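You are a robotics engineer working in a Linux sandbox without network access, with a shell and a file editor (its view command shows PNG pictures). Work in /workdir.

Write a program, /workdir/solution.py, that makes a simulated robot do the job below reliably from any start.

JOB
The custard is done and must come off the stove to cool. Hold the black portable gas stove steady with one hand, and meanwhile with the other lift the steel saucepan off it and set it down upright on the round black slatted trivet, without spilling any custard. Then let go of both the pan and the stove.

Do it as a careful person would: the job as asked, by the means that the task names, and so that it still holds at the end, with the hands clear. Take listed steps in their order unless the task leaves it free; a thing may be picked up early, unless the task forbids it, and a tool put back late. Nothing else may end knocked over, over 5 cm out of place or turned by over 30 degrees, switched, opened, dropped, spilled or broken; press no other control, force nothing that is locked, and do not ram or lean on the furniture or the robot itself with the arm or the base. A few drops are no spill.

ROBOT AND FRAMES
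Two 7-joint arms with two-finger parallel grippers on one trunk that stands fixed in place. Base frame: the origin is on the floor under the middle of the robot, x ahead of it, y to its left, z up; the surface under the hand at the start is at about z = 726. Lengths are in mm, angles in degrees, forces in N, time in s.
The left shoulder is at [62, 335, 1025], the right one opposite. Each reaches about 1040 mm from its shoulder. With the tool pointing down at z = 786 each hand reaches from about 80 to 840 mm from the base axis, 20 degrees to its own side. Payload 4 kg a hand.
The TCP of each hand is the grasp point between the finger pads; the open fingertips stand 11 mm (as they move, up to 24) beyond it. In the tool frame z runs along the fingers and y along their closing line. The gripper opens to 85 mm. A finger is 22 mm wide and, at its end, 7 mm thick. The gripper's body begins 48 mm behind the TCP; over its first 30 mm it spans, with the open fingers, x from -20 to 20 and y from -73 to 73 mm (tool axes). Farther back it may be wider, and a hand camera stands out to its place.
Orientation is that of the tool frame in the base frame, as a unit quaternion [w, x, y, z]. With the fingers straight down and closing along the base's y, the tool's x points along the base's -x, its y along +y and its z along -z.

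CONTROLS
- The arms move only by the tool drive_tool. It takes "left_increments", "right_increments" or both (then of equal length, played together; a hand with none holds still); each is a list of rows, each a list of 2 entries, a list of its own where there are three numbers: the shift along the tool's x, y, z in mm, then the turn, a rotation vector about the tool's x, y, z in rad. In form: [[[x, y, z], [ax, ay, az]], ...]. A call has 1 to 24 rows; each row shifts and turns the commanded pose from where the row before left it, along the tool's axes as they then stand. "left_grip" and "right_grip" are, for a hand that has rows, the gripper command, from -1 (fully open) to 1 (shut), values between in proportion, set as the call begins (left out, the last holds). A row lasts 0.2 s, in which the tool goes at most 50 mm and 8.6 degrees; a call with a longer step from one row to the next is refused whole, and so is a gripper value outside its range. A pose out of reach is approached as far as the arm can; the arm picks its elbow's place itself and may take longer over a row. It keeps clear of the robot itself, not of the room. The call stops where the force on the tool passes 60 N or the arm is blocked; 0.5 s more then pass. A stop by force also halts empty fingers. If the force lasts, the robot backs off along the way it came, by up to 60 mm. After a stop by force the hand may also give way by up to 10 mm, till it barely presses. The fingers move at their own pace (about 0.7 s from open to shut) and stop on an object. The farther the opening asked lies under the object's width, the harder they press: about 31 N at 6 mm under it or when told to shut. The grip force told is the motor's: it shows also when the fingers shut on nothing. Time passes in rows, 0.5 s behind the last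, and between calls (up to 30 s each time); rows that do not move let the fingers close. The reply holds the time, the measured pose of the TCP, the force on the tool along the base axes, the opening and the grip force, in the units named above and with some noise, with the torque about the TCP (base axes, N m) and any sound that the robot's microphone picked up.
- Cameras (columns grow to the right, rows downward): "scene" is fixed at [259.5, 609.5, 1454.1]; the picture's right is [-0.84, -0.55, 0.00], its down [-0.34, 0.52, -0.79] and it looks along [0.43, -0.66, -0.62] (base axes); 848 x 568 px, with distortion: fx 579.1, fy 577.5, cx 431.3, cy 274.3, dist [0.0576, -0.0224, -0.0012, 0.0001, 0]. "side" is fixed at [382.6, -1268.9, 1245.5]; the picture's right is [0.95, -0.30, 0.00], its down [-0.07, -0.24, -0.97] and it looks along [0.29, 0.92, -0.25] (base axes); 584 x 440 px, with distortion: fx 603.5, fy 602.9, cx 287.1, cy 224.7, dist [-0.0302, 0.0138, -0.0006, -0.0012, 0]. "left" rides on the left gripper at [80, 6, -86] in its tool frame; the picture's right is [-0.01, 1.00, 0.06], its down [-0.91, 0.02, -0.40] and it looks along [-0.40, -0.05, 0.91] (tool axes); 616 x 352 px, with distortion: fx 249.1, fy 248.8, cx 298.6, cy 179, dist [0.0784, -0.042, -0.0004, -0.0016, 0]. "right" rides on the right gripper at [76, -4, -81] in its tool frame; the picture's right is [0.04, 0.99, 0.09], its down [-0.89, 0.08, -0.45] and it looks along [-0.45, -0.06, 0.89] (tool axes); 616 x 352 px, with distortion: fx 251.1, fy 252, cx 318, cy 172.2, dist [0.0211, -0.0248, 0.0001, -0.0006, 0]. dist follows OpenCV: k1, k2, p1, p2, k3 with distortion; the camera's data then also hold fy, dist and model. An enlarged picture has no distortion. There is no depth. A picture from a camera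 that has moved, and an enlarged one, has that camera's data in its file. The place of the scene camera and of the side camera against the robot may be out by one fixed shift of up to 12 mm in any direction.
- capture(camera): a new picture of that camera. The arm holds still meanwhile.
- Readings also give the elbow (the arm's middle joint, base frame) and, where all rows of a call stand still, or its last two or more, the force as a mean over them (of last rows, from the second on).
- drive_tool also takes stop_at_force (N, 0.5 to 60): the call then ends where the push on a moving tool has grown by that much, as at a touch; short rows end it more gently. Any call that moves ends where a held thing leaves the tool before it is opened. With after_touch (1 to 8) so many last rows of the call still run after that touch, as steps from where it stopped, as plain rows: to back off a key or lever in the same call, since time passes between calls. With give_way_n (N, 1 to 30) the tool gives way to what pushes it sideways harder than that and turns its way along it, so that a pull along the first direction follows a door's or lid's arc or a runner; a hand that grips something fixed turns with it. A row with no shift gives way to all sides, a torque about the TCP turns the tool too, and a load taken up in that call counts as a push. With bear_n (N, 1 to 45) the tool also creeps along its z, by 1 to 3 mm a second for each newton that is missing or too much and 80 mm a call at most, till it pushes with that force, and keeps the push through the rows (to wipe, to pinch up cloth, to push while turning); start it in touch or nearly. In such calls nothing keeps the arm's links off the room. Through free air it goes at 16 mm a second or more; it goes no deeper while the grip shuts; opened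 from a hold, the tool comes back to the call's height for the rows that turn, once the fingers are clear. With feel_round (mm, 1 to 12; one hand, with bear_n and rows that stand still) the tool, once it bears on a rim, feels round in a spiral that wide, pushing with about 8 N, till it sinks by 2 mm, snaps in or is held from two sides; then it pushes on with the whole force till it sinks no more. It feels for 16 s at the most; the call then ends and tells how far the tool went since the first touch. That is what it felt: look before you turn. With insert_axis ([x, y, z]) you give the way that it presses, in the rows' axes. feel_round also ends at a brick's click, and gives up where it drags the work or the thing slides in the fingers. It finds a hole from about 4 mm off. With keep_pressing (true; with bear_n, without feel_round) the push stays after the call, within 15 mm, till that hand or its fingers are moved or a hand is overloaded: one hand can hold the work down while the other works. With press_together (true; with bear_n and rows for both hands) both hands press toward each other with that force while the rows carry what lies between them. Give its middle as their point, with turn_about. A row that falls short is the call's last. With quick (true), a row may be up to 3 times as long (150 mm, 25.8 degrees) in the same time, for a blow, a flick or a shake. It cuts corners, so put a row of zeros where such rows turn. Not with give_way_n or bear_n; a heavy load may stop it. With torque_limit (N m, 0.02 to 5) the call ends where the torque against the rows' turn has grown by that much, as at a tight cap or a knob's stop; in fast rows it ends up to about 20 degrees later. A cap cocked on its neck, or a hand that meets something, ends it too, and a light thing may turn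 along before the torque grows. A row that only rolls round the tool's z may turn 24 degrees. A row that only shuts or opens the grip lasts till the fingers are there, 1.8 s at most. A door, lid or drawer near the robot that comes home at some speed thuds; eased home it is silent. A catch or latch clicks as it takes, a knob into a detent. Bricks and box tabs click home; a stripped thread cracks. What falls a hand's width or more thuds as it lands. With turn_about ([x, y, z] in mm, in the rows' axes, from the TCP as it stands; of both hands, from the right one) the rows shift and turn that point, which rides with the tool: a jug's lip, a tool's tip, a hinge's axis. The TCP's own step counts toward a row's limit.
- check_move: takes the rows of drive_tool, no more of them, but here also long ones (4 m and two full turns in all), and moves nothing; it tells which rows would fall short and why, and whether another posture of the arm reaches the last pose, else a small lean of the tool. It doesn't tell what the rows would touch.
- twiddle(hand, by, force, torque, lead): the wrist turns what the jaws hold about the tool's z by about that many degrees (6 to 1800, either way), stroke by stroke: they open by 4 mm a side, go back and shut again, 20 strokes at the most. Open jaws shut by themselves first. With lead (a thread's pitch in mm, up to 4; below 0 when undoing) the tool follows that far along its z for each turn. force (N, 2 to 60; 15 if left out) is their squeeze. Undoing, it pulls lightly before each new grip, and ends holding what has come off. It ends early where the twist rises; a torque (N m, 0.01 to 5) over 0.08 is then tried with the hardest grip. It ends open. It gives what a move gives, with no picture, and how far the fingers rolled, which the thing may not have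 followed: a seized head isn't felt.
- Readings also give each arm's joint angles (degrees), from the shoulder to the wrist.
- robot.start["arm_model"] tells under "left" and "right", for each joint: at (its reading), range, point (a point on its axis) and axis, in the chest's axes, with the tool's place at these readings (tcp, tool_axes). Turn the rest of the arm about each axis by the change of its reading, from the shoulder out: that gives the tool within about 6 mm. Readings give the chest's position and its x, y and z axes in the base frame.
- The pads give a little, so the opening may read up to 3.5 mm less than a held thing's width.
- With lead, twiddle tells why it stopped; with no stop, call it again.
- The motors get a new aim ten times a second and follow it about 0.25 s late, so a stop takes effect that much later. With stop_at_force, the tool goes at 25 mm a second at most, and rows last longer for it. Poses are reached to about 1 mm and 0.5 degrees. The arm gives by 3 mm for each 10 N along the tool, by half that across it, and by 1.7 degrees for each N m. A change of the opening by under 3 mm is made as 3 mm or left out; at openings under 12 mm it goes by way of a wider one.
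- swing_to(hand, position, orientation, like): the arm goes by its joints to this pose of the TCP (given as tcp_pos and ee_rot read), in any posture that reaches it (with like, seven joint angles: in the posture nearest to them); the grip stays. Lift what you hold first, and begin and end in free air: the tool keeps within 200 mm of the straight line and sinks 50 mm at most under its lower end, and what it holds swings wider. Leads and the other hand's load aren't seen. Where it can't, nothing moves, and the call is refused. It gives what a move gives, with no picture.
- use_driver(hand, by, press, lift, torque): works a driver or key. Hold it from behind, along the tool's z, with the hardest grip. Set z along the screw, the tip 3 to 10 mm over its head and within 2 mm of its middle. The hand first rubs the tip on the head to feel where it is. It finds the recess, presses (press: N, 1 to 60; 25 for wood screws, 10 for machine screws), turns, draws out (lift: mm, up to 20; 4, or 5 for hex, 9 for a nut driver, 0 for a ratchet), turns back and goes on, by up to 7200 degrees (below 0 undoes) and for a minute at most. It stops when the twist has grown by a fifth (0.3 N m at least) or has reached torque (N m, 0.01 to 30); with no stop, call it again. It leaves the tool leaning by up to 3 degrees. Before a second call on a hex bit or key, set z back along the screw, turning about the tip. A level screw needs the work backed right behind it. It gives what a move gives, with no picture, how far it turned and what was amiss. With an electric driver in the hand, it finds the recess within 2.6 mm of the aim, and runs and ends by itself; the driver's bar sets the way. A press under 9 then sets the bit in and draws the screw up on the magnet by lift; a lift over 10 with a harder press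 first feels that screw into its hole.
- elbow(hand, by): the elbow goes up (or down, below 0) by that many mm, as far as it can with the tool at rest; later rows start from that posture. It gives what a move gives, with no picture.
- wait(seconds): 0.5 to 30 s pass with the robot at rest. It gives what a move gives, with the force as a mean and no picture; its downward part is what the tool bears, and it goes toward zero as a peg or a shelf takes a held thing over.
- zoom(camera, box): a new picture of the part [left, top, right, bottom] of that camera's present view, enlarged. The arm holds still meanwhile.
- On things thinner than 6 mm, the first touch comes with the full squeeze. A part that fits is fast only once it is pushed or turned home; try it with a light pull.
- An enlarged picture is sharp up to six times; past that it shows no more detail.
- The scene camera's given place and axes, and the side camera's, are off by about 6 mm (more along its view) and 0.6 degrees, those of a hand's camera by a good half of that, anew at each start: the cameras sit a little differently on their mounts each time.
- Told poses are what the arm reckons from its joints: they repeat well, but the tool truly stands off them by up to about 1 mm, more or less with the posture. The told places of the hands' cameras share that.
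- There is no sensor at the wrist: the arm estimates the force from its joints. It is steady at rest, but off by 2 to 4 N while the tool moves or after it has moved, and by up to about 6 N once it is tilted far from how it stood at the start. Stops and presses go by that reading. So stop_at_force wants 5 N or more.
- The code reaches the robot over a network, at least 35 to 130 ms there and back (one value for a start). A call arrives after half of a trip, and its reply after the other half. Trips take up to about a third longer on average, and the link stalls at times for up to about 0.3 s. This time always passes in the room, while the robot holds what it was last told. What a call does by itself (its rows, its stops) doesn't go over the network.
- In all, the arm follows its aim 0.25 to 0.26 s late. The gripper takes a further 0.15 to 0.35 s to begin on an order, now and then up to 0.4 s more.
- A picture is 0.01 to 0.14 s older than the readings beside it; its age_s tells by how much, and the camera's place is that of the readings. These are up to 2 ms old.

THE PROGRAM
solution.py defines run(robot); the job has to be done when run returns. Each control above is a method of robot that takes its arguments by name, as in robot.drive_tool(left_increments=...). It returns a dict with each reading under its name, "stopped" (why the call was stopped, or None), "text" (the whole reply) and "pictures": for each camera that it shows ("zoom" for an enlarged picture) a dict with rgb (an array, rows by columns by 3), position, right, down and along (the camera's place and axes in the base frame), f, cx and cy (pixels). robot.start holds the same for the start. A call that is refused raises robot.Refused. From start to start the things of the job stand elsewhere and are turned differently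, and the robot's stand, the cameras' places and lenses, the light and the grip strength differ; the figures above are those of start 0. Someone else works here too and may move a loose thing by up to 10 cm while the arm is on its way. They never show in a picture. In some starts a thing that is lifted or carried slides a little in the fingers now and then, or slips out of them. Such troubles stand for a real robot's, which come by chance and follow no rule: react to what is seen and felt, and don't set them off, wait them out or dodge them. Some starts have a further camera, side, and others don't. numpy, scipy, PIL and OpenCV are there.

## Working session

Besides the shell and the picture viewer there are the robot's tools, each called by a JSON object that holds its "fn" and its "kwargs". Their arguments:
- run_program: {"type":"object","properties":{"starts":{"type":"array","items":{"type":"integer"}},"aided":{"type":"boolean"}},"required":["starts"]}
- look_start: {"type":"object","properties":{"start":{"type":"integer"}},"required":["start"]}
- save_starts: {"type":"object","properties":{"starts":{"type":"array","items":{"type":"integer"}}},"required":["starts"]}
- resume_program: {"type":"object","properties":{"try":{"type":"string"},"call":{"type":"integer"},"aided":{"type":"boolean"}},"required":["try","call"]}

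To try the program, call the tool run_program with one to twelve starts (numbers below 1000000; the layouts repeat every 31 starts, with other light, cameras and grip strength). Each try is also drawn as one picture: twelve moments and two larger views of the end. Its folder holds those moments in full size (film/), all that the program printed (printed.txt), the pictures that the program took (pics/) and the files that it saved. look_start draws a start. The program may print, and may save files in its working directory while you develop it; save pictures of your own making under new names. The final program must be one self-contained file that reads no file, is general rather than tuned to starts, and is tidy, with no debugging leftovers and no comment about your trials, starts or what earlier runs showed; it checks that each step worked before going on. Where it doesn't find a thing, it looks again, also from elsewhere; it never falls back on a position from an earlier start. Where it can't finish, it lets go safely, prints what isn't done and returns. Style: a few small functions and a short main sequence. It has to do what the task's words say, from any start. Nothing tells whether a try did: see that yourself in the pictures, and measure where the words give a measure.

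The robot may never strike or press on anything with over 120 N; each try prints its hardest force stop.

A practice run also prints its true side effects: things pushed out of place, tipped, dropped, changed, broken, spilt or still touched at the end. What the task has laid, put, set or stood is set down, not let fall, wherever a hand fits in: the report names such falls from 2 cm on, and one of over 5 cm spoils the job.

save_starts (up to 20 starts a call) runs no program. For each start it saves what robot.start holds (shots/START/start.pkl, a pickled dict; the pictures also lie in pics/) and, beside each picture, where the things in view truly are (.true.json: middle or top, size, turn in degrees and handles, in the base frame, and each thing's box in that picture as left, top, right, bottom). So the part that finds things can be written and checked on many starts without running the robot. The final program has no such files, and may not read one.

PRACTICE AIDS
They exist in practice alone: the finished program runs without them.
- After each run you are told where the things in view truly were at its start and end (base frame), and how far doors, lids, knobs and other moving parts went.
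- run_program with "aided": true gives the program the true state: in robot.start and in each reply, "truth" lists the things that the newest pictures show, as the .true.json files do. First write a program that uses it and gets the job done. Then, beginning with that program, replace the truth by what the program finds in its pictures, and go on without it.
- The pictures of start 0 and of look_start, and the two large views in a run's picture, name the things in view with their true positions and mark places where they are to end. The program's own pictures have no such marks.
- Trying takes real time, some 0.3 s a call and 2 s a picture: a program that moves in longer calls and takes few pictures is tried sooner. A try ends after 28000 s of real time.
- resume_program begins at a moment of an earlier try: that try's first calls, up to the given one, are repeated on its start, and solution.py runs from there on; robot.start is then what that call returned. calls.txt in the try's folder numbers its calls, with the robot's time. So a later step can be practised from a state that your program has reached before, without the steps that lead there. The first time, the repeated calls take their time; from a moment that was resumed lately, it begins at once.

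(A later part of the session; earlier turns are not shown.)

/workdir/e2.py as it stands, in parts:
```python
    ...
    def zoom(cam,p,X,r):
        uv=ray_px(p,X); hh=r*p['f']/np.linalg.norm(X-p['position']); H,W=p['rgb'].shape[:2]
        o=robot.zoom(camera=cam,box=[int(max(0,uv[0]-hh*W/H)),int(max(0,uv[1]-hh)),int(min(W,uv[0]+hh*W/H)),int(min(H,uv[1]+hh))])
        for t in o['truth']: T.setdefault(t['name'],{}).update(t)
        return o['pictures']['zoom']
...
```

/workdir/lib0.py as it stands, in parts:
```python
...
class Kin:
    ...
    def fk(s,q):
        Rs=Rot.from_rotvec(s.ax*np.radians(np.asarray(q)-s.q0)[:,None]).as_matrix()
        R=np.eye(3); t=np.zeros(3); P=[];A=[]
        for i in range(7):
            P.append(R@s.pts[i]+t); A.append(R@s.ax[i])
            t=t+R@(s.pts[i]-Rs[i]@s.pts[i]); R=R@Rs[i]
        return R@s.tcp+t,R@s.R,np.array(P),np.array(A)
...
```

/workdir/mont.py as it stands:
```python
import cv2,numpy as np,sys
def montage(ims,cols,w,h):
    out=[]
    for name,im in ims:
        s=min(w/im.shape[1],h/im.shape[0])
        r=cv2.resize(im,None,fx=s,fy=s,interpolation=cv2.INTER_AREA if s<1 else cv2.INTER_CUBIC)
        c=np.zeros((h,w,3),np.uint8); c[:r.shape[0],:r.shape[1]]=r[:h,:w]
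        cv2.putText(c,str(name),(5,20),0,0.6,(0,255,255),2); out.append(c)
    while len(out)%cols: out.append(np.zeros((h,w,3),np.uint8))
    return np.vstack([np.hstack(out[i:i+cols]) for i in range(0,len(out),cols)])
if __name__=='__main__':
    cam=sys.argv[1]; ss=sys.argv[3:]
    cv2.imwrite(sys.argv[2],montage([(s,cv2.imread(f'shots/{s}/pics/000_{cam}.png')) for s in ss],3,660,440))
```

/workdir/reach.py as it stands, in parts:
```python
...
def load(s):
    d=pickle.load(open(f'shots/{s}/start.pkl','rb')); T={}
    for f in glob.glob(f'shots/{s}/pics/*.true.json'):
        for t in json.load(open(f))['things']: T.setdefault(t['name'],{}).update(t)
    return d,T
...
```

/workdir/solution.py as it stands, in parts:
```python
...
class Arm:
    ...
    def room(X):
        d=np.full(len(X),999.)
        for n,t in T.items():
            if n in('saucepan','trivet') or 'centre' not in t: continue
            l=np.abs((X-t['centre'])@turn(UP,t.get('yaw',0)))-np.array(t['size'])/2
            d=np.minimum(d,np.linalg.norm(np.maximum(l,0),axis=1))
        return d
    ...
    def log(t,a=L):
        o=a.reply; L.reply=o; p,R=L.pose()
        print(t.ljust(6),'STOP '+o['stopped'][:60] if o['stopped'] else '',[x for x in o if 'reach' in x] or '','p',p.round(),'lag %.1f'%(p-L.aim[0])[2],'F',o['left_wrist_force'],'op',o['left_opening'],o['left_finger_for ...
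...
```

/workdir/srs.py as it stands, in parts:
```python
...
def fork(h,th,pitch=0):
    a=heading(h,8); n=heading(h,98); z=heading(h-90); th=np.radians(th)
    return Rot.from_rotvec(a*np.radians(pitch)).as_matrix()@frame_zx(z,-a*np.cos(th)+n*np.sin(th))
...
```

View /workdir/v/m.png

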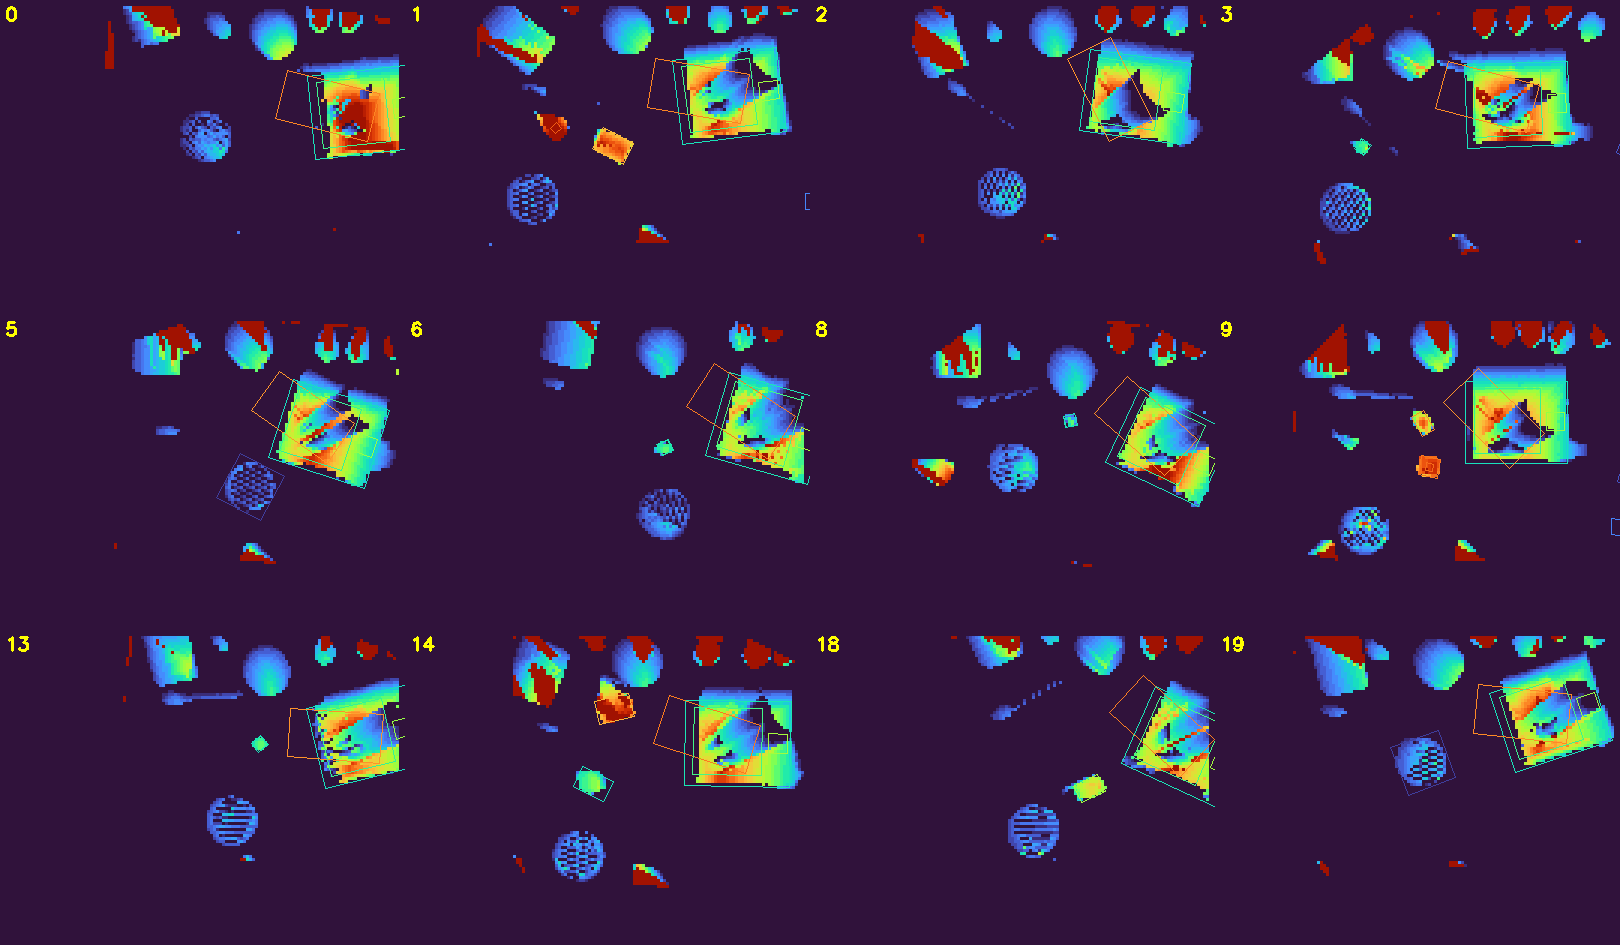

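```bash
cd /workdir && cat > main.py <<'E'
"""Moves the saucepan from the gas stove to the trivet while the other hand holds the stove.

A pan pose is [x, y, z, yaw]: the middle of its rim and the direction of its handle.
Sizes of things are nominal; they are scaled by the measured size of the rim.
"""
from types import SimpleNamespace

import cv2
import numpy as np
from scipy import ndimage
from scipy.spatial.transform import Rotation

UP = np.array([0.0, 0.0, 1.0])
RISE = np.array([0.0, 0.0, 1.0, 0.0])

SHOULDER = {"left": np.array([60.0, 330.0, 1025.0]), "right": np.array([60.0, -330.0, 1025.0])}
UPPER_ARM, FOREARM, HAND = 420.8, 314.4, 309.5
HAND_BALLS = np.array([[0, 40, -10, 22], [0, -40, -10, 22], [0, 48, -62, 30], [0, -48, -62, 30], [-48, 0, -110, 34],
                       [75, 0, -110, 45], [0, 0, -120, 46], [0, 0, -180, 48], [0, 0, -245, 46]], float)

RIM, PAN_HEIGHT, HANDLE_SLOPE = 83.0, 89.0, 8.0
STOVE_HALF, STOVE_HEIGHT, STOVE_TO_RIM = np.array([174.5, 139.5, 0.0]), 87.0, 109.0
STOVE_LEDGE = (38.0, -120.0, 0.0)  # bare casing in front of the burner, away from the controls
TRIVET, TRIVET_HEIGHT = 85.0, 17.0

OPEN_ROLL, HOLD_ROLL, OPEN_JAWS, HOLD_JAWS = 45.0, 58.0, 72.0, 45.0
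STANDOFF, CARRY_HEIGHT, ELBOW_IN, EASY_LOAD = 55.0, 185.0, -70.0, 31.0


class Failed(Exception):
    """A step did not work."""


def require(condition, trouble):
    if not condition:
        raise Failed(trouble)


# ---------------------------------------------------------------- geometry

def unit(v):
    return np.asarray(v, float) / np.linalg.norm(v)


def apart(a, b):
    return np.linalg.norm(a[:2] - b[:2])


def heading(azimuth, elevation=0.0):
    a, e = np.broadcast_arrays(np.radians(azimuth), np.radians(elevation))
    return np.stack([np.cos(a) * np.cos(e), np.sin(a) * np.cos(e), np.sin(e)], -1)


def azimuth_of(v):
    return np.degrees(np.arctan2(v[1], v[0]))


def turn(axis, degrees):
    return Rotation.from_rotvec(np.asarray(axis) * np.radians(degrees)).as_matrix()


def frame(z, x):
    """Tool axes with the fingers along z and the camera toward x."""
    y = unit(np.cross(z, x))
    return np.column_stack([np.cross(y, z), y, z])


def placed(x, y, z, yaw, points):
    """Points of a thing's own frame, in the base frame."""
    c, s = np.cos(np.radians(yaw)), np.sin(np.radians(yaw))
    u, v, w = np.transpose(points)
    return np.stack(np.broadcast_arrays(x + c * u - s * v, y + s * u + c * v, z + w), -1)


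def ring(x, y, z, radius, count=48):
    angles = np.linspace(0, 2 * np.pi, count, endpoint=False)
    return np.stack(np.broadcast_arrays(x + radius * np.cos(angles), y + radius * np.sin(angles), z), -1)


def to_polar(pan):
    """Distance and azimuth from the left shoulder, height, and yaw against that azimuth."""
    way = pan[:2] - SHOULDER["left"][:2]
    return np.array([np.linalg.norm(way), azimuth_of(way), pan[2], pan[3] - azimuth_of(way)])


def from_polar(distance, azimuth, height, yaw):
    return np.array([*(SHOULDER["left"] + distance * heading(azimuth))[:2], height, yaw + azimuth])


def between(a, b, share):
    """Pan pose part way from a to b, on an arc round the left shoulder."""
    return from_polar(*((1 - share) * to_polar(a) + share * to_polar(b)))


def handle_height(reach):
    """Height of the handle over the rim, at a distance from the pan's middle."""
    return (reach - 150) * np.tan(np.radians(HANDLE_SLOPE))


def fork_pose(pan, reach, roll=HOLD_ROLL, back=0.0):
    """Tool pose across the handle, with one finger under it and the other over it, farther out."""
    fingers = heading(pan[3] - 90, -2)
    axes = frame(fingers, turn(fingers, 90 - roll) @ heading(pan[3], HANDLE_SLOPE + 90))
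    return pan[:3] + reach * heading(pan[3]) + handle_height(reach) * UP + (5 - back) * fingers, axes


def posture(hand, pose, swivel=0.0, bend=1):
    """Elbow, wrist and joint angles for a tool pose; swivel 0 is elbow up, 90 elbow to the left."""
    position, axes = pose
    wrist = position - HAND * axes[:, 2]
    span = np.clip(np.linalg.norm(wrist - SHOULDER[hand]), 150, UPPER_ARM + FOREARM - 0.1)
    out = unit(wrist - SHOULDER[hand])
    along = (span ** 2 + UPPER_ARM ** 2 - FOREARM ** 2) / (2 * span)
    upper = along * out + np.sqrt(UPPER_ARM ** 2 - along ** 2) * turn(out, -swivel) @ frame(out, UP)[:, 0]
    joints, link = [], np.eye(3)
    for way, sign in ((upper, 1), (span * out - upper, 1), (axes[:, 2], bend)):
        local = link.T @ unit(way)
        joints += [azimuth_of(sign * local), sign * np.degrees(np.arccos(local[2]))]
        link = link @ turn(UP, joints[-2]) @ turn([0, 1, 0], joints[-1])
    return SHOULDER[hand] + upper, wrist, np.array([-joints[0], *joints[1:], azimuth_of(-link.T @ axes[:, 0])])


# ---------------------------------------------------------------- pictures

def ramp(values, low, high):
    return np.clip((values - low) / (high - low), 0, 1)


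class View:
    """A picture with maps of its brightness, of the bare red-brown table and of black things."""

    def __init__(self, picture):
        self.picture = picture
        rgb = picture["rgb"].astype(np.float32)
        red, green, blue = np.moveaxis(cv2.GaussianBlur(rgb, (0, 0), 1.0), -1, 0)
        redness = (red - green) / (red + green + 6)
        wood = redness > np.percentile(redness, [5, 99]) @ [0.45, 0.55]
        wood_red, cast = np.median(red[wood]), np.median(redness[~wood])
        reddish = ramp((redness - cast) / (np.median(redness[wood]) - cast), 0.17, 0.5)
        yellowness = (green - blue) / (abs(red - blue) + 6)
        self.maps = {"light": np.log(cv2.GaussianBlur(rgb.mean(2), (0, 0), 0.7) + 0.3 * wood_red),
                     "table": reddish * ramp(red / wood_red, 2.2, 1.8) * ramp(yellowness, 0.55, 0.4),
                     "black": (1 - reddish) * ramp(green / wood_red, 1.5, 1.1)}

    def pixels(self, points):
        p = self.picture
        local = (points - np.array(p["position"])) @ np.array([p["right"], p["down"], p["along"]]).T
        x, y = np.moveaxis(local[..., :2] / np.maximum(local[..., 2:], 1e-3), -1, 0)
        k1, k2, p1, p2, k3 = p.get("dist", np.zeros(5))
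        r2 = np.minimum(x * x + y * y, (p["cx"] ** 2 + p["cy"] ** 2) / p["f"] ** 2)
        gain = 1 + r2 * (k1 + r2 * (k2 + r2 * k3)) + np.clip(2 * (p1 * y + p2 * x), -0.1, 0.1)
        return p["cx"] + p["f"] * (x * gain + p2 * r2), p["cy"] + p.get("fy", p["f"]) * (y * gain + p1 * r2)

    def sample(self, name, points):
        """A map's values where the points show; nan outside the picture."""
        return ndimage.map_coordinates(self.maps[name], self.pixels(points)[::-1], order=1, cval=np.nan)

    def hide(self, points):
        """Leaves out the part of the picture that a convex thing with these corners covers."""
        outline = cv2.convexHull(np.clip(np.stack(self.pixels(points), -1), -1e4, 1e4).astype(np.int32))
        for values in self.maps.values():
            values[cv2.fillConvexPoly(np.zeros(values.shape, np.uint8), outline, 1) > 0] = np.nan


def contrast(views, name, inside, outside, cap=1.0):
    """Mean step of a map from the outside points to the inside points."""
    steps = [np.clip(view.sample(name, inside) - view.sample(name, outside), -cap, cap) for view in views]
    return np.nan_to_num(steps).mean((0, -1))


def search(score, guess, span, step):
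    """The best-scoring parameters within span of the guess, on ever finer grids, and their score."""
    best, step = np.array(guess, float), np.array(step, float)
    counts = np.round(np.array(span) / step)
    for _ in range(8):
        grid = best + step * np.stack(np.meshgrid(*[np.arange(-n, n + 1) for n in counts]), -1).reshape(-1, len(best))
        scores = np.concatenate([score(*part.T[..., None]) for part in np.array_split(grid, 1 + len(grid) // 3000)])
        best, counts, step = grid[scores.argmax()], np.minimum(counts, 2), step * 0.55
    return best, scores.max()


def spot_pan(view, guess, span):
    """Rough middle of the rim: a bright disc with the black stove under it."""
    def score(x, y, z):
        stove = np.nan_to_num(view.sample("black", ring(x, y, z - STOVE_TO_RIM, 125, 16))).mean(-1)
        return (stove + 0.2) * contrast([view], "light", ring(x, y, z, RIM - 7, 24), ring(x, y, z, RIM + 7, 24), 0.6)
    return search(score, guess, span, [8, 8, 20])[0]


def fit_rim(views, guess, span):
    """Middle and radius of the pan's rim."""
    def score(x, y, z, r):
        return np.mean([contrast(views, "light", ring(x, y, z, r - d), ring(x, y, z, r + d), 0.8) for d in (1.2, 4)], 0)
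    return search(score, guess, span, [3, 3, 5, 1.5])


def fit_handle(views, middle):
    """Direction of the handle: two bright wires that run out from the rim."""
    def wires(yaw, offsets):
        points = [(r, side * d, handle_height(r)) for r in range(95, 210, 6) for side in (-1, 1) for d in offsets]
        return placed(*middle, yaw, points)
    best, quality = search(lambda yaw: contrast(views, "light", wires(yaw, (12.3, 12.3)), wires(yaw, (6, 18.6)), 0.4),
                           [90], [180], [0.5])
    return best[0], quality


def fit_stove(view, rim):
    """Middle and turn of the stove's top, from its outline against the table."""
    square = np.array([p for s in (-1, 1) for a in np.linspace(-0.9, 0.9, 12) for p in ((a, s, 0), (s, a, 0))])

    def score(band):
        return lambda *pose: contrast([view], "table", *(placed(*pose, square * (STOVE_HALF + d)) for d in (band, -band)))
    rough, _ = search(score(12), [*(rim - STOVE_TO_RIM * UP), -90], [100, 100, 0, 80], [10, 10, 1, 5])
    return search(score(4), rough, [9, 9, 24, 3], [3, 3, 6, 1])


def fit_trivet(views, guess, span, radius):
    """Middle of the trivet's top: a black ring with bare table round it."""
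    def score(x, y):
        return np.mean([np.nan_to_num(view.sample("black", ring(x, y, guess[2], radius - 4)) *
                                      view.sample("table", ring(x, y, guess[2], radius + d))).mean(-1)
                        for view in views for d in (3, 9)], 0)
    best, quality = search(score, guess[:2], [span, span], [5, 5])
    return np.array([*best, guess[2]]), quality


class Room:
    """What stands on the table. Space is free where some picture shows bare table behind it, and above that."""
    CELL = 10

    def __init__(self, views, table, stove, trivet):
        self.corner = np.array([100.0, -400.0, table])
        points = self.corner + self.CELL * np.stack(np.indices((105, 135, 40)), -1)
        free = np.any([view.sample("table", points) > 0.6 for view in views], 0) | (points[..., 2] > table + 260)
        bare = ndimage.binary_opening(free[..., 0], iterations=2).astype(np.uint8)
        top = ndimage.binary_erosion(cv2.fillConvexPoly(bare, cv2.convexHull(cv2.findNonZero(bare)), 1), iterations=2)
        top &= np.any(abs((points[:, :, 0] - stove[:3]) @ turn(UP, stove[3]))[..., :2] > STOVE_HALF[:2] + 25, -1)
        top &= np.linalg.norm(points[:, :, 0] - trivet, axis=-1) > TRIVET + 15
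        self.distance = self.CELL * ndimage.distance_transform_edt(free | (np.cumsum(free, 2) > 2) | ~top[..., None])

    def gap(self, centres, radii):
        """Least distance from these balls to anything."""
        cells = (centres - self.corner) / self.CELL
        return np.min(ndimage.map_coordinates(self.distance, cells.T, order=1, mode="nearest") - radii)

    def arm_gap(self, pose, swivel):
        elbow, wrist, _ = posture("left", pose, swivel)
        return min(self.gap(pose[0] + HAND_BALLS[:, :3] @ pose[1].T, HAND_BALLS[:, 3]),
                   self.gap(np.linspace(wrist, elbow, 6), 52))


# ---------------------------------------------------------------- arms

class Arm:
    """One arm, with its last readings and the pose that it was last told."""

    def __init__(self, robot, hand):
        self.robot, self.hand, self.reply = robot, hand, robot.start
        self.aim = self.pose()

    def read(self, name):
        return np.array(self.reply[f"{self.hand}_{name}"], float)

    def pose(self):
        return self.read("tcp_pos"), Rotation.from_quat(np.roll(self.read("ee_rot"), -1)).as_matrix()

    def upward_force(self):
        self.reply = self.robot.wait(seconds=0.5)
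        return self.read("mean force")[2]

    def rows(self, poses):
        return {f"{self.hand}_increments": [
            [(axes.T @ (p - position)).tolist(), Rotation.from_matrix(axes.T @ a).as_rotvec().tolist()]
            for (position, axes), (p, a) in zip([self.aim] + poses, poses)]}

    def can_follow(self, poses):
        return not any("fall short" in key for key in self.robot.check_move(**self.rows(poses)))

    def follow(self, poses, **options):
        """Drives through the poses, one row each; False where the move was stopped or fell short."""
        for first in range(0, len(poses), 24):
            part = poses[first:first + 24]
            self.reply = self.robot.drive_tool(**self.rows(part), **options)
            if self.reply["stopped"] or any("out of reach" in key for key in self.reply):
                self.aim = self.pose()
                return False
            self.aim = part[-1]
        return True

    def move(self, position, axes=None, step=30.0, **options):
        start, start_axes = self.aim
        twist = Rotation.from_matrix(start_axes.T @ (start_axes if axes is None else axes)).as_rotvec()
        count = 1 + int(max(np.linalg.norm(position - start) / step, np.degrees(np.linalg.norm(twist)) / 4))
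        return self.follow([(start + t * (position - start), start_axes @ Rotation.from_rotvec(t * twist).as_matrix())
                            for t in np.linspace(0, 1, count + 1)[1:]], **options)

    def shift(self, by, **options):
        return self.move(self.aim[0] + by, **options)

    def jaws(self, opening):
        self.follow([self.aim] * 3, **{f"{self.hand}_grip": 1 - 2 * opening / 85})

    def swing(self, pose, swivel=0.0, bend=1):
        self.reply = self.robot.swing_to(
            hand=self.hand, position=pose[0].tolist(), like=posture(self.hand, pose, swivel, bend)[2].tolist(),
            orientation=np.roll(Rotation.from_matrix(pose[1]).as_quat(), 1).tolist())
        self.aim = self.pose() if self.reply["stopped"] else pose
        require(not self.reply["stopped"], f"the {self.hand} arm was stopped on its way")

    def view(self):
        return View(self.robot.capture(camera=self.hand)["pictures"][self.hand])

    def look_from(self, camera, azimuth=0.0, pitch=61.0):
        axes = frame(heading(azimuth, -pitch), UP)
        self.swing((camera - axes @ [80, 0, -85], axes))
        return self.view()

    def close_up(self, view, middle, radius):
        columns, rows = view.pixels(ring(*middle, radius))
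        height, width = view.picture["rgb"].shape[:2]
        box = np.clip([columns.min(), rows.min(), columns.max(), rows.max()], [0, 0, 30, 30],
                      [width - 30, height - 30, width, height])
        return View(self.robot.zoom(camera=self.hand, box=box.astype(int).tolist())["pictures"]["zoom"])


class PanHand(Arm):
    """The left arm, which takes the handle between its fingers as in a fork."""
    reach = None  # how far from the pan's middle the fingers are round the handle, while they are
    rest = None  # while the pan is in the air, the pose in which it can be set down

    def pan(self):
        yaw = azimuth_of(self.aim[1][:, 2]) + 90
        return np.r_[self.aim[0] - fork_pose(np.array([0, 0, 0, yaw]), self.reach)[0], yaw]

    def carry(self, goal, step=12.0):
        """Takes the pan to a pose, easing in and out so that the custard stays calm."""
        for _ in range(12):
            start = self.pan()
            rows = 3 + int(max(np.linalg.norm((goal - start)[:3]) / step, abs(goal - start)[3] / 2.5))
            legs = 1 + (rows - 1) // 24
            shares = np.sin(np.linspace(0, np.pi / 2, 1 + rows // legs)[1:]) ** 2 / legs
            if self.follow([fork_pose(between(start, goal, s), self.reach) for s in shares]):
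                if legs == 1:
                    return
            else:
                require("held thing" in str(self.reply["stopped"]), "the arm was stopped while it moved the pan")
        raise Failed("the pan keeps slipping")

    def lower(self, depth):
        """Lowers the pan till something bears it, to at most depth under its rest; False if nothing does."""
        self.carry(self.rest + 28 * RISE)
        for _ in range(3):
            if self.move(fork_pose(self.rest - depth * RISE, self.reach)[0], step=1.7, stop_at_force=7):
                break
            if self.pan()[2] < self.rest[2] + 12:
                self.rest = None
                return True
        return False

    def let_go(self):
        """Opens, backs off the handle and rises."""
        self.jaws(OPEN_JAWS)
        self.aim = self.pose()
        pan, reach, self.reach = self.pan(), self.reach, None
        self.move(*fork_pose(pan, reach, OPEN_ROLL))
        self.move(*fork_pose(pan, reach, OPEN_ROLL, STANDOFF), step=8)
        self.shift(270 * UP)


# ---------------------------------------------------------------- planning

def shoulder_load(pan, reach, swivel):
    """Torque in N m that arm and pan put on the joint that lifts the left arm."""
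    pose = fork_pose(pan, reach)
    elbow, wrist, _ = posture("left", pose, swivel)
    levers = np.array([elbow, wrist, pose[0], pan[:3]])[:, :2] - SHOULDER["left"][:2]
    return 9.81e-3 * np.array([1.98, 1.96, 1.08, 1.33]) @ levers @ unit(levers[0])


def joint_margin(pose, swivel):
    """Degrees that the left elbow and wrist have to spare."""
    joints = posture("left", pose, swivel)[2]
    return min(145 - joints[3], joints[3] - 22, 117 - joints[5])


def lifting_pose(pan, reach):
    """Where to turn and draw the pan on the stove so that the shoulder can lift it."""
    distance, azimuth, height, yaw = to_polar(pan)
    best_yaw = max(yaw, 136)
    for new_yaw, draw in [(y, 0) for y in np.arange(yaw, best_yaw, 3)] + [(best_yaw, d) for d in (0, 10, 20, 30)]:
        option = from_polar(distance - draw, azimuth, height + 2, new_yaw)
        if shoulder_load(option, reach, ELBOW_IN) < EASY_LOAD:
            break
    return option


def plan_grip(scene, pan):
    """How far to turn the handle first, for the hand to get at it, and where to take it."""
    options = []
    for first_turn in (0, *range(20, 101, 10)):
        for reach in np.array([146, 172]) * scene.size:
            start = pan + [0, 0, 0, first_turn]
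            end = lifting_pose(start, reach)
            poses = [fork_pose(start, reach, OPEN_ROLL, STANDOFF)]
            poses += [fork_pose(between(start, end, s), reach) for s in np.linspace(0, 1, 10)]
            gap = min(scene.room.arm_gap(pose, ELBOW_IN) for pose in poses)
            strain = max(0, shoulder_load(end, reach, ELBOW_IN) - EASY_LOAD - 1)
            if gap > -15 and min(joint_margin(pose, ELBOW_IN) for pose in poses) > 0:
                cost = 6 * strain - min(gap, 35) + 20 * (first_turn > 0) + 0.15 * first_turn
                options.append((cost, reach, first_turn))
    require(options, "there is no free way to the pan's handle")
    return min(options)[1:]


def lookout(goal):
    """Pan pose short of the goal from which the hand's camera sees the trivet."""
    return goal + np.r_[140 * UP - 110 * heading(goal[3] - 90), 0]


def resting_poses(scene, reach):
    """Poses of the pan on the trivet that the arm can serve, the best first."""
    options = []
    distance, azimuth, height, _ = to_polar(np.r_[scene.trivet, 0])
    for yaw in range(6, 230, 8):
        goal = from_polar(distance, azimuth, height + PAN_HEIGHT * scene.size, yaw)
        poses = [fork_pose(goal, reach), fork_pose(goal, reach, OPEN_ROLL, STANDOFF), fork_pose(lookout(goal), reach)]
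        margin = min(joint_margin(pose, 0) for pose in poses)
        gap = min(scene.room.gap(ring(*(lookout(goal)[:3] - 60 * UP), 55), 35),
                  *(scene.room.arm_gap(pose, 0) for pose in poses))
        strain = max(0, shoulder_load(goal, reach, 0) - EASY_LOAD + 1)
        if margin > 0 and gap > -15 and strain < 4:
            options.append((15 * strain - 2 * min(gap, 50) - 2 * min(margin, 12) + 0.1 * abs(yaw - 80), yaw, goal))
    return [goal for _, _, goal in sorted(options)]


def plan_way(left, scene):
    """A resting pose on the trivet and the high way there."""
    here = left.pan()
    for goal in resting_poses(scene, left.reach):
        distance, azimuth, _, yaw = to_polar(lookout(goal))
        wide = [from_polar(665, azimuth, here[2], yaw)] if yaw > 120 and distance < 665 else []
        way = wide + [from_polar(distance, azimuth, here[2], yaw), lookout(goal)]
        pans = [between(a, b, s) for a, b in zip([here] + way, way + [goal]) for s in np.linspace(0.2, 1, 5)]
        if left.can_follow([fork_pose(pan, left.reach) for pan in pans] + [fork_pose(goal, left.reach, back=STANDOFF)]):
            return goal, way
    raise Failed("there is no free way to the trivet")


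# ---------------------------------------------------------------- steps

def find_stove(right):
    for camera in ([610, -240, 1300], [560, -120, 1340], [700, -380, 1320]):
        overview = right.look_from(camera, pitch=52)
        middle = spot_pan(overview, [780, -150, 915], [250, 350, 40])
        above = right.look_from(middle + [-70, -70, 335])
        rim, rim_quality = fit_rim([right.close_up(above, middle, 130)], [*middle, RIM], [24, 24, 45, 0])
        stove, stove_quality = fit_stove(above, rim[:3])
        if rim_quality > 0.35 and stove_quality > 0.35:
            return SimpleNamespace(rim=rim[:3], stove=stove, views=[overview, above])
    raise Failed("the stove with the pan was not found")


def hold_stove(right, scene):
    """Presses the shut right hand on the stove's casing; the height of the touch gives the scene its scale."""
    ledge = placed(*scene.stove[:2], scene.rim[2] - STOVE_TO_RIM, scene.stove[3], STOVE_LEDGE)
    lean = azimuth_of(ledge - SHOULDER["right"]) + 60
    right.jaws(0)
    right.swing((ledge + [-90, 0, 260], frame(heading(lean, -70), -UP)), swivel=-25)
    require(right.move(ledge + 55 * UP), "the right hand can't get over the stove")
    scene.idle_force = right.upward_force()
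    right.move(ledge - 5 * UP, step=2.6, stop_at_force=7)
    keep_stove_held(right, scene, press=True)
    top = right.pose()[0][2] - 22.5  # the fingertips stand this far under the TCP
    require(abs(top - ledge[2]) < 22, "the right hand did not meet the top of the stove")
    camera = np.array(scene.views[-1].picture["position"])
    scene.size = (camera[2] - top) / (camera[2] - ledge[2])
    scene.rim = camera + scene.size * (scene.rim - camera)
    scene.table = top - STOVE_HEIGHT * scene.size


def keep_stove_held(right, scene, press=False):
    if press or right.upward_force() < scene.idle_force + 5:
        right.follow([right.aim] * 6, bear_n=13, keep_pressing=True)
        require(right.upward_force() > scene.idle_force + 5, "the right hand does not bear on the stove")


def find_trivet(left, scene):
    """Looks over the left of the table for the trivet and for what stands in the way."""
    radius, views = TRIVET * scene.size, []
    middle = np.array([560, 280, scene.table + TRIVET_HEIGHT * scene.size])
    for cameras in ([[400, 480, 1300], [400, 130, 1300], [780, 450, 1300]], [[580, 100, 1250], [580, 620, 1250]]):
        views += [left.look_from(camera) for camera in cameras]
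        rough, _ = fit_trivet(views, middle, 380, radius)
        views.append(left.look_from(np.maximum(rough + [-60, 60, 500], [400, -50, 0])))
        scene.trivet, quality = fit_trivet([left.close_up(views[-1], rough, 170)], rough, 25, radius)
        if quality > 0.4:
            scene.views += views
            return
    raise Failed("the trivet was not found")


def find_pan(left, scene):
    """Pose of the pan on the stove, seen from above its handle."""
    for offset in ([-70, 170, 335], [-130, 240, 360]):
        view = left.look_from(scene.rim + offset, azimuth=-15, pitch=57)
        middle = spot_pan(view, scene.rim, [140, 140, 0])
        close = [left.close_up(view, middle + [0, 40, 0], 200)]
        rim, rim_quality = fit_rim(close, [*middle, RIM * scene.size], [15, 15, 0, 3])
        yaw, handle_quality = fit_handle(close, rim[:3])
        if rim_quality > 0.35 and handle_quality > 0.13:
            scene.room = Room(scene.views + [view], scene.table, scene.stove, scene.trivet)
            # Where both hands' cameras agree, their mean is better than either.
            return np.r_[(rim[:3] + scene.rim) / 2 if apart(rim, scene.rim) < 10 else rim[:3], yaw]
    raise Failed("the pan was not found on the stove")


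def turn_handle(left, pan, by):
    """Draws the handle round toward the robot with the shut fingers, from above."""
    def hook(yaw):
        position = pan[:3] + 175 * heading(yaw)
        return position, frame(heading(azimuth_of(position - SHOULDER["left"]), -50), UP)
    position, axes = hook(pan[3] - 18)
    require(joint_margin((position, axes), 0) > 0, "the pan's handle is out of reach")
    left.jaws(0)
    left.swing((position + 60 * UP - 130 * axes[:, 2], axes))
    arrived = left.move(position + 50 * UP - 15 * axes[:, 2]) and left.move(position, stop_at_force=9)
    if arrived:
        left.follow([hook(yaw) for yaw in np.arange(pan[3] - 16, pan[3] + by - 8, 2.0)], stop_at_force=20)
        left.shift(15 * heading(pan[3] + by - 90))
    left.shift(50 * UP)
    left.shift(-130 * left.aim[1][:, 2])


def pan_still_there(left, scene, pan):
    rim, quality = fit_rim([left.view()], [*pan[:3], RIM * scene.size], [110, 110, 0, 0])
    return quality < 0.12 or apart(rim, pan) < 18


def grip_pan(left, scene, pan, reach):
    """Forks the handle; False, with the hand withdrawn, where that did not work."""
    position, axes = fork_pose(pan, reach, OPEN_ROLL, STANDOFF)
    left.jaws(OPEN_JAWS)
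    left.swing((position + 200 * UP, axes), ELBOW_IN, bend=-1)
    if not (left.move(position + 60 * UP, stop_at_force=14) and pan_still_there(left, scene, pan)
            and left.move(position, stop_at_force=14)):
        left.move(position + 200 * UP, axes)
        return False
    left.reach, scene.empty_force = reach, left.upward_force()
    if left.move(*fork_pose(pan, reach, OPEN_ROLL), stop_at_force=12) and left.move(*fork_pose(pan, reach)):
        left.jaws(HOLD_JAWS)
        return True
    left.let_go()
    return False


def bears_pan(left, scene):
    return left.upward_force() < scene.empty_force - 6


def lift_pan(left, right, scene):
    for _ in range(5):
        pan = find_pan(left, scene)
        reach, first_turn = plan_grip(scene, pan)
        require(resting_poses(scene, reach), "there is no room for the hand at the trivet")
        if first_turn:
            turn_handle(left, pan, first_turn)
        elif grip_pan(left, scene, pan, reach):
            keep_stove_held(right, scene)
            left.carry(lifting_pose(pan, reach), step=5)
            left.rest = left.pan()
            left.carry(left.rest + 28 * RISE, step=3)
            if bears_pan(left, scene):
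                left.carry(left.rest + CARRY_HEIGHT * RISE)
                return
            left.lower(2)
            left.rest = None
            left.let_go()
    raise Failed("the pan could not be lifted")


def see_trivet(left, scene):
    """The trivet as the camera of the loaded hand sees it, or None."""
    view, pan, (position, axes) = left.view(), left.pan(), left.aim
    view.hide(np.vstack([ring(*pan[:3], RIM + 8), ring(*pan[:2], pan[2] - PAN_HEIGHT - 8, RIM)]))
    view.hide(position + np.array([[x, side * y, z] for x in (-14, 14) for side in (-1, 1)
                                   for y, z in ((36, 24), (68, -50), (68, -80))]) @ axes.T)
    trivet, quality = fit_trivet([view], scene.trivet, 120, TRIVET * scene.size)
    return trivet if quality > 0.2 else None


def set_pan_down(left, right, scene):
    _, azimuth, height, _ = to_polar(left.pan())
    left.carry(from_polar(665, azimuth + 5, height, 90))  # near enough to bear the pan with the elbow up
    left.robot.elbow(hand="left", by=400)
    for _ in range(4):
        left.rest, way = plan_way(left, scene)
        for pan in way:
            left.carry(pan)
        require(bears_pan(left, scene), "the pan has slipped out of the hand")
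        trivet = see_trivet(left, scene)
        if trivet is not None and apart(trivet, scene.trivet) > 20:
            scene.trivet = trivet
        else:
            keep_stove_held(right, scene)
            left.carry(left.rest + 140 * RISE)
            if left.lower(10):
                return
        left.carry(np.r_[left.pan()[:2], height, left.pan()[3]])
    raise Failed("the pan did not come to rest on the trivet")


def check_pan(left, scene):
    middle = scene.trivet + PAN_HEIGHT * scene.size * UP
    view = left.look_from(np.maximum(middle + [-40, 0, 420], [400, -50, 0]))
    rim, quality = fit_rim([left.close_up(view, middle, 170)], [*middle, RIM * scene.size], [80, 80, 0, 3])
    require(quality > 0.25 and apart(rim, middle) < 40, "the pan is not seen in the middle of the trivet")


def let_go(left, right):
    """Sets the pan down if it is still in the air, and takes both hands away."""
    try:
        if left.rest is not None:
            left.carry(np.r_[left.rest[:2], left.pan()[2], left.rest[3]])
            left.lower(30)
    except (Failed, left.robot.Refused):
        left.shift(-400 * UP, stop_at_force=8)
    if left.reach is not None:
        left.let_go()
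    right.aim = right.pose()
    right.shift(60 * UP)
    right.shift(np.array([-100, 0, 80]))


def run(robot):
    left, right = PanHand(robot, "left"), Arm(robot, "right")
    try:
        scene = find_stove(right)
        hold_stove(right, scene)
        find_trivet(left, scene)
        lift_pan(left, right, scene)
        set_pan_down(left, right, scene)
        left.let_go()
        check_pan(left, scene)
        print("The pan stands on the trivet.")
    except (Failed, robot.Refused) as trouble:
        print(f"Not done: the pan is not known to stand on the trivet, as {trouble}.")
    let_go(left, right)
E
cat > dbg.py <<'E'

# ---- practice-only tracing, appended to main.py
import pickle as _pk, traceback as _tb
np.set_printoptions(precision=2,suppress=True,linewidth=250)
_f=open('log.txt','w'); _pics=[]; _T={}; _T0={}; _S={}
def _log(*a): print(*a,file=_f,flush=True)
class _R:
    def __init__(s,r):
        s._r=r; s.start=r.start; s.Refused=r.Refused; s._t(r.start)
    def _t(s,o):
        for t in o.get('truth',[]):
            _T.setdefault(t['name'],{}).update(t)
            for k,v in t.items(): _T0.setdefault(t['name'],{}).setdefault(k,v)
    def __getattr__(s,n):
        def call(**k):
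            try: o=getattr(s._r,n)(**k)
            except s.Refused as e: _log('  REFUSED',n,e); raise
            s._t(o)
            if n in('capture','zoom'): _pics.append((_S.get('step'),list(o['pictures'].values())[0],{a:dict(b) for a,b in _T.items()},_S['left'].aim if 'left' in _S else None))
            elif n=='check_move': _log('  check',o.get('left hand would fall short','ok')[:90])
            else:
                h=k.get('hand') or ('right' if 'right_increments' in k else 'left')
                _log('  .',n[:5],h[0],o['time'],np.round(o[h+'_tcp_pos'],1),'F',o[h+'_wrist_force'],'op',o[h+'_opening'],o[h+'_finger_force'],'q',np.round(o[h+'_joint angles']).astype(int),'RF',o['right_wrist_force'][2],'STOP '+o['stopped'][:75] if o['stopped'] else '','OOR' if any('reach' in x for x in o) and n!='elbow' else '')
            return o
        return call
def _pan(T):
    P=T['saucepan']; c=np.array(P['centre'])-heading(P['yaw'])*(P['size'][0]-P['size'][1])/2; c[2]=P['handles'][0][2]-.7
    return np.r_[c,P['yaw']]
def _wrap(n):
    fn=globals()[n]
    def g(*a,**k):
        if not n.startswith(('fit','spot')): _S['step']=n; _log('>',n)
        for x in a:
            if isinstance(x,PanHand): _S['left']=x
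        r=fn(*a,**k)
        try:
            if n.startswith('fit') or n in('plan_grip','pan_still_there','see_trivet','bears_pan'): _log(' =',n,*([np.round(x,2) for x in r] if isinstance(r,tuple) else [r]))
            if n=='find_stove': _S['scene']=r
            if n=='plan_way': _log(' = goal',r[0],to_polar(r[0])[3],len(r[1]))
            if 'saucepan' in _T:
                if n=='hold_stove':
                    s=a[1]; S=_T['portable gas stove']; kk=S['size'][0]/346.3
                    _log('ERR hold uv',((a[0].pose()[0]-S['centre'])@turn(UP,S['yaw']))[:2]/kk,'size %.3f'%(s.size/kk),'table %.1f'%(s.table-S['centre'][2]+S['size'][2]/2),'rim',s.rim-_pan(_T)[:3])
                if n=='find_trivet': _log('ERR trivet',a[1].trivet[:2]-np.array(_T['trivet'].get('top',_T['trivet'].get('centre')))[:2])
                if n=='find_pan': _log('ERR pan',r-_pan(_T),'depth %.1f'%((fork_pose(r,160)[0]-fork_pose(_pan(_T),160)[0])@heading(r[3]-90)))
                if n=='check_pan': _log('ERR final',_pan(_T)[:2]-np.array(_T['trivet'].get('centre',_T['trivet'].get('top')))[:2],'tilt',_T['saucepan'].get('tilt'))
        except Exception: _log(_tb.format_exc())
        return r
    globals()[n]=g
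for _n in 'find_stove hold_stove find_trivet find_pan plan_grip turn_handle pan_still_there grip_pan bears_pan see_trivet plan_way set_pan_down check_pan let_go fit_rim fit_handle fit_stove fit_trivet'.split():
    if _n in globals(): _wrap(_n)
_run=run
def run(robot):
    try: _run(_R(robot))
    finally:
        s=_S.get('scene'); _pk.dump({'pics':_pics,'T0':_T0,'scene':{k:v for k,v in vars(s).items() if k not in('views','room')} if s else None},open('views.pkl','wb'))
E
cat main.py dbg.py > solution.py; python -m pyflakes main.py 2>/dev/null; wc -l main.py
```

```text
647 main.py
```

{"fn": "run_program", "kwargs": {"starts": [0], "aided": true}}

```text
start 0: the program ran to its end; ended at 34 s after 15 calls; force stops 0; side effects: none; picture: runs/013_start0/film.png
truly, at the start (base frame, mm): portable gas stove middle [770.0, -266.0, 773.0], turned -84.0 degrees; saucepan middle [792.0, -147.0, 885.0], turned 76.0 degrees; trivet top [690.0, 260.0, 743.0], turned -141.0 degrees; cartridge lever middle [627.0, -362.0, 789.0], slid to 0.0 (shut 0.0, open 23.0)
truly, at the end (base frame, mm): portable gas stove middle [770.0, -266.0, 773.0], turned -84.0 degrees; saucepan middle [792.0, -147.0, 885.0], turned 76.0 degrees; trivet top [690.0, 260.0, 743.0], turned -141.0 degrees; cartridge lever middle [627.0, -362.0, 789.0], slid to 0.0 (shut 0.0, open 23.0); gas knob middle [638.0, -414.0, 767.0], turned to 0.0 degrees (shut 0.0, open 160.0); pan support tray middle [773.0, -233.0, 814.0], turned -84.0 degrees; cartridge lid middle [791.0, -411.0, 803.0], turned to -0.0 degrees (shut 0.0, open 100.0); gas cartridge middle [785.0, -398.0, 773.0], turned 96.0 degrees; whisk middle [439.0, -577.0, 745.0], turned -95.0 degrees; spoon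 rest middle [635.0, -581.0, 740.0], turned -105.0 degrees
truly, parts that move: cartridge lever slides from 0 (shut) to 23 (open) mm: 0 at the start, 0 to 0 on the way, 0 at the end; cartridge lid turns from 0 (shut) to 100 (open) degrees: -0 at the start, -0 to -0 on the way, -0 at the end; gas knob turns from 0 (shut) to 160 (open) degrees: 0 at the start, 0 to 0 on the way, 0 at the end
Not done: the pan is not known to stand on the trivet, as it found no way there; nothing moved.
```

```bash
cd /workdir && cat runs/013_start0/log.txt
```

```text
> find_stove
  . swing r 8.7 [ 598.9 -240.4 1184.2] F [-0.3, -0.8, -1.2] op 85.3 0.0 q [ 16   6   2  86  11  51 -18] RF -1.2  
  . swing r 10.5 [ 683.  -287.5 1113.2] F [-1.4, -0.5, -1.0] op 85.3 0.0 q [ 7 22  2 73  2 56 -5] RF -1.0  
 = fit_rim [ 771.36 -220.05  911.53   83.  ] 0.7
 = fit_stove [ 768.08 -265.35  795.32  -84.37] 0.77
> hold_stove
  . drive r 13.0 [ 683.3 -287.4 1114.3] F [-1.4, -0.4, -1.2] op 0.0 17.3 q [ 7 22  3 73  2 56 -5] RF -1.2  
  . swing r 21.6 [ 562.5 -315.1 1062.9] F [-1.2, 0.2, 0.4] op 0.0 17.2 q [ 13  23  35  82 147 -78  88] RF 0.4  
  . drive r 24.0 [ 652.6 -315.2  857.3] F [-1.1, 0.6, -0.6] op 0.0 17.3 q [  8  46  28  82 133 -60 100] RF -0.6  
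  . wait l 25.1 [ 449.2   98.2 1125.7] F [-1.1, 1.3, 1.2] op 85.3 0.0 q [ 18  21 -21  68   7  93 143] RF -1.6  
  . drive r 28.1 [ 651.8 -315.7  835.5] F [-1.2, -1.3, 0.7] op 0.0 17.2 q [  7  47  28  83 131 -57 102] RF 0.7 STOP stopped in row 12 (right hand): the force on the tool changed by as much as 
  . drive r 29.9 [ 652.9 -315.4  835.5] F [-6.1, -3.7, 12.0] op 0.0 21.1 q [  7  47  28  83 132 -57 102] RF 12.0  
  . wait l 31.0 [ 448.7   98.3 1126. ] F [-1.1, 1.8, 1.0] op 85.3 0.0 q [ 18  21 -21  68   7  93 143] RF 12.1  
ERR hold uv [  36.81 -121.38] size 0.973 table 2.2 rim [-3.79 -0.89 -3.02]
> find_trivet
  REFUSED swing_to it found no way there; nothing moved
> let_go
  . drive r 32.4 [ 653.2 -313.4  887.8] F [-0.7, -0.6, -2.5] op 0.0 16.9 q [  8  43  29  80 135 -62  97] RF -2.5  
  . drive r 34.1 [ 553.4 -313.5  968.9] F [-0.7, -1.0, -0.6] op 0.0 17.2 q [ 12  26  33  95 142 -64  96] RF -0.6  
```

```bash
cd /workdir && cat > t5.py <<'E'
import pickle,sys
from lib0 import Kin
exec(open('main.py').read())
np.set_printoptions(precision=2,suppress=True,linewidth=250)
d=pickle.load(open('runs/013_start0/views.pkl','rb'))
v=View(d['pics'][2][1]); print(v.picture['rgb'].shape,v.picture['f'],v.picture['cx'],v.picture['cy'],v.picture['position'])
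rim,q=fit_rim([v],[773,-220,922.3,83],[9,9,0,4.5]); print(rim,q)
print([(r,round(float(np.mean(v.sample('light',ring(*rim[:3],r)))),2)) for r in range(72,89)])
im=v.picture['rgb'][:,:,::-1].copy()
for x,y in zip(*v.pixels(ring(*rim))): cv2.circle(im,(round(x),round(y)),1,(0,255,0))
from mont import montage
cv2.imwrite('v/m.png',montage([('',im),('',d['pics'][1][1]['rgb'][:,:,::-1].copy())],2,616,500))
st=pickle.load(open('shots/0/start.pkl','rb'))
for hand in ('left','right'): print(np.array(st['arm_model'][hand]['range']).T, Kin(st,hand).fk(np.zeros(7))[3].round().T)
axes=frame(heading(0,-61),UP); ps=(np.array([400,480,1300])-axes@[80,0,-85],axes); q1=posture('left',ps)[2]; print(ps[0],q1)
K=Kin(st,'left'); q0=np.array(st['left_joint angles'])
for t in np.linspace(0,1,6): print(K.fk(q0+t*(q1-q0))[0])
E
python t5.py
```

```text
(353, 616, 3) 460.1 359.6 260.2 [ 709.7 -283.3 1221.7]
[ 769.32 -222.34  922.3    80.15] 0.69990706
[(72, 5.01), (73, 4.92), (74, 4.98), (75, 5.07), (76, 5.19), (77, 5.2), (78, 5.16), (79, 5.06), (80, 4.62), (81, 4.2), (82, 4.19), (83, 4.18), (84, 4.15), (85, 4.12), (86, 4.11), (87, 4.11), (88, 4.1)]
[[-175. -126. -175.    2. -175. -117. -175.]
 [ 175.  126.  175.  145.  175.  117.  175.]] [[ 0. -0. -0.  0. -0.  0. -0.]
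 [ 0.  1. -0.  1. -0.  1. -0.]
 [-1.  0.  1.  0.  1.  0.  1.]]
[[-175. -126. -175.    2. -175. -117. -175.]
 [ 175.  126.  175.  145.  175.  117.  175.]] [[ 0. -0. -0. -0. -0.  0. -0.]
 [ 0.  1.  0.  1.  0.  1.  0.]
 [ 1.  0. -1.  0. -1.  0. -1.]]
[ 371.24  480.   1186.87] [ 137.06   12.83 -180.     98.77  -20.2    73.02   45.28]
[ 449.05   97.96 1125.96]
[  78.23  -91.37 1147.8 ]
[-261.06  119.48 1191.11]
[-245.34  502.82 1223.66]
[  87.88  669.14 1223.51]
[ 388.02  461.55 1186.71]
```

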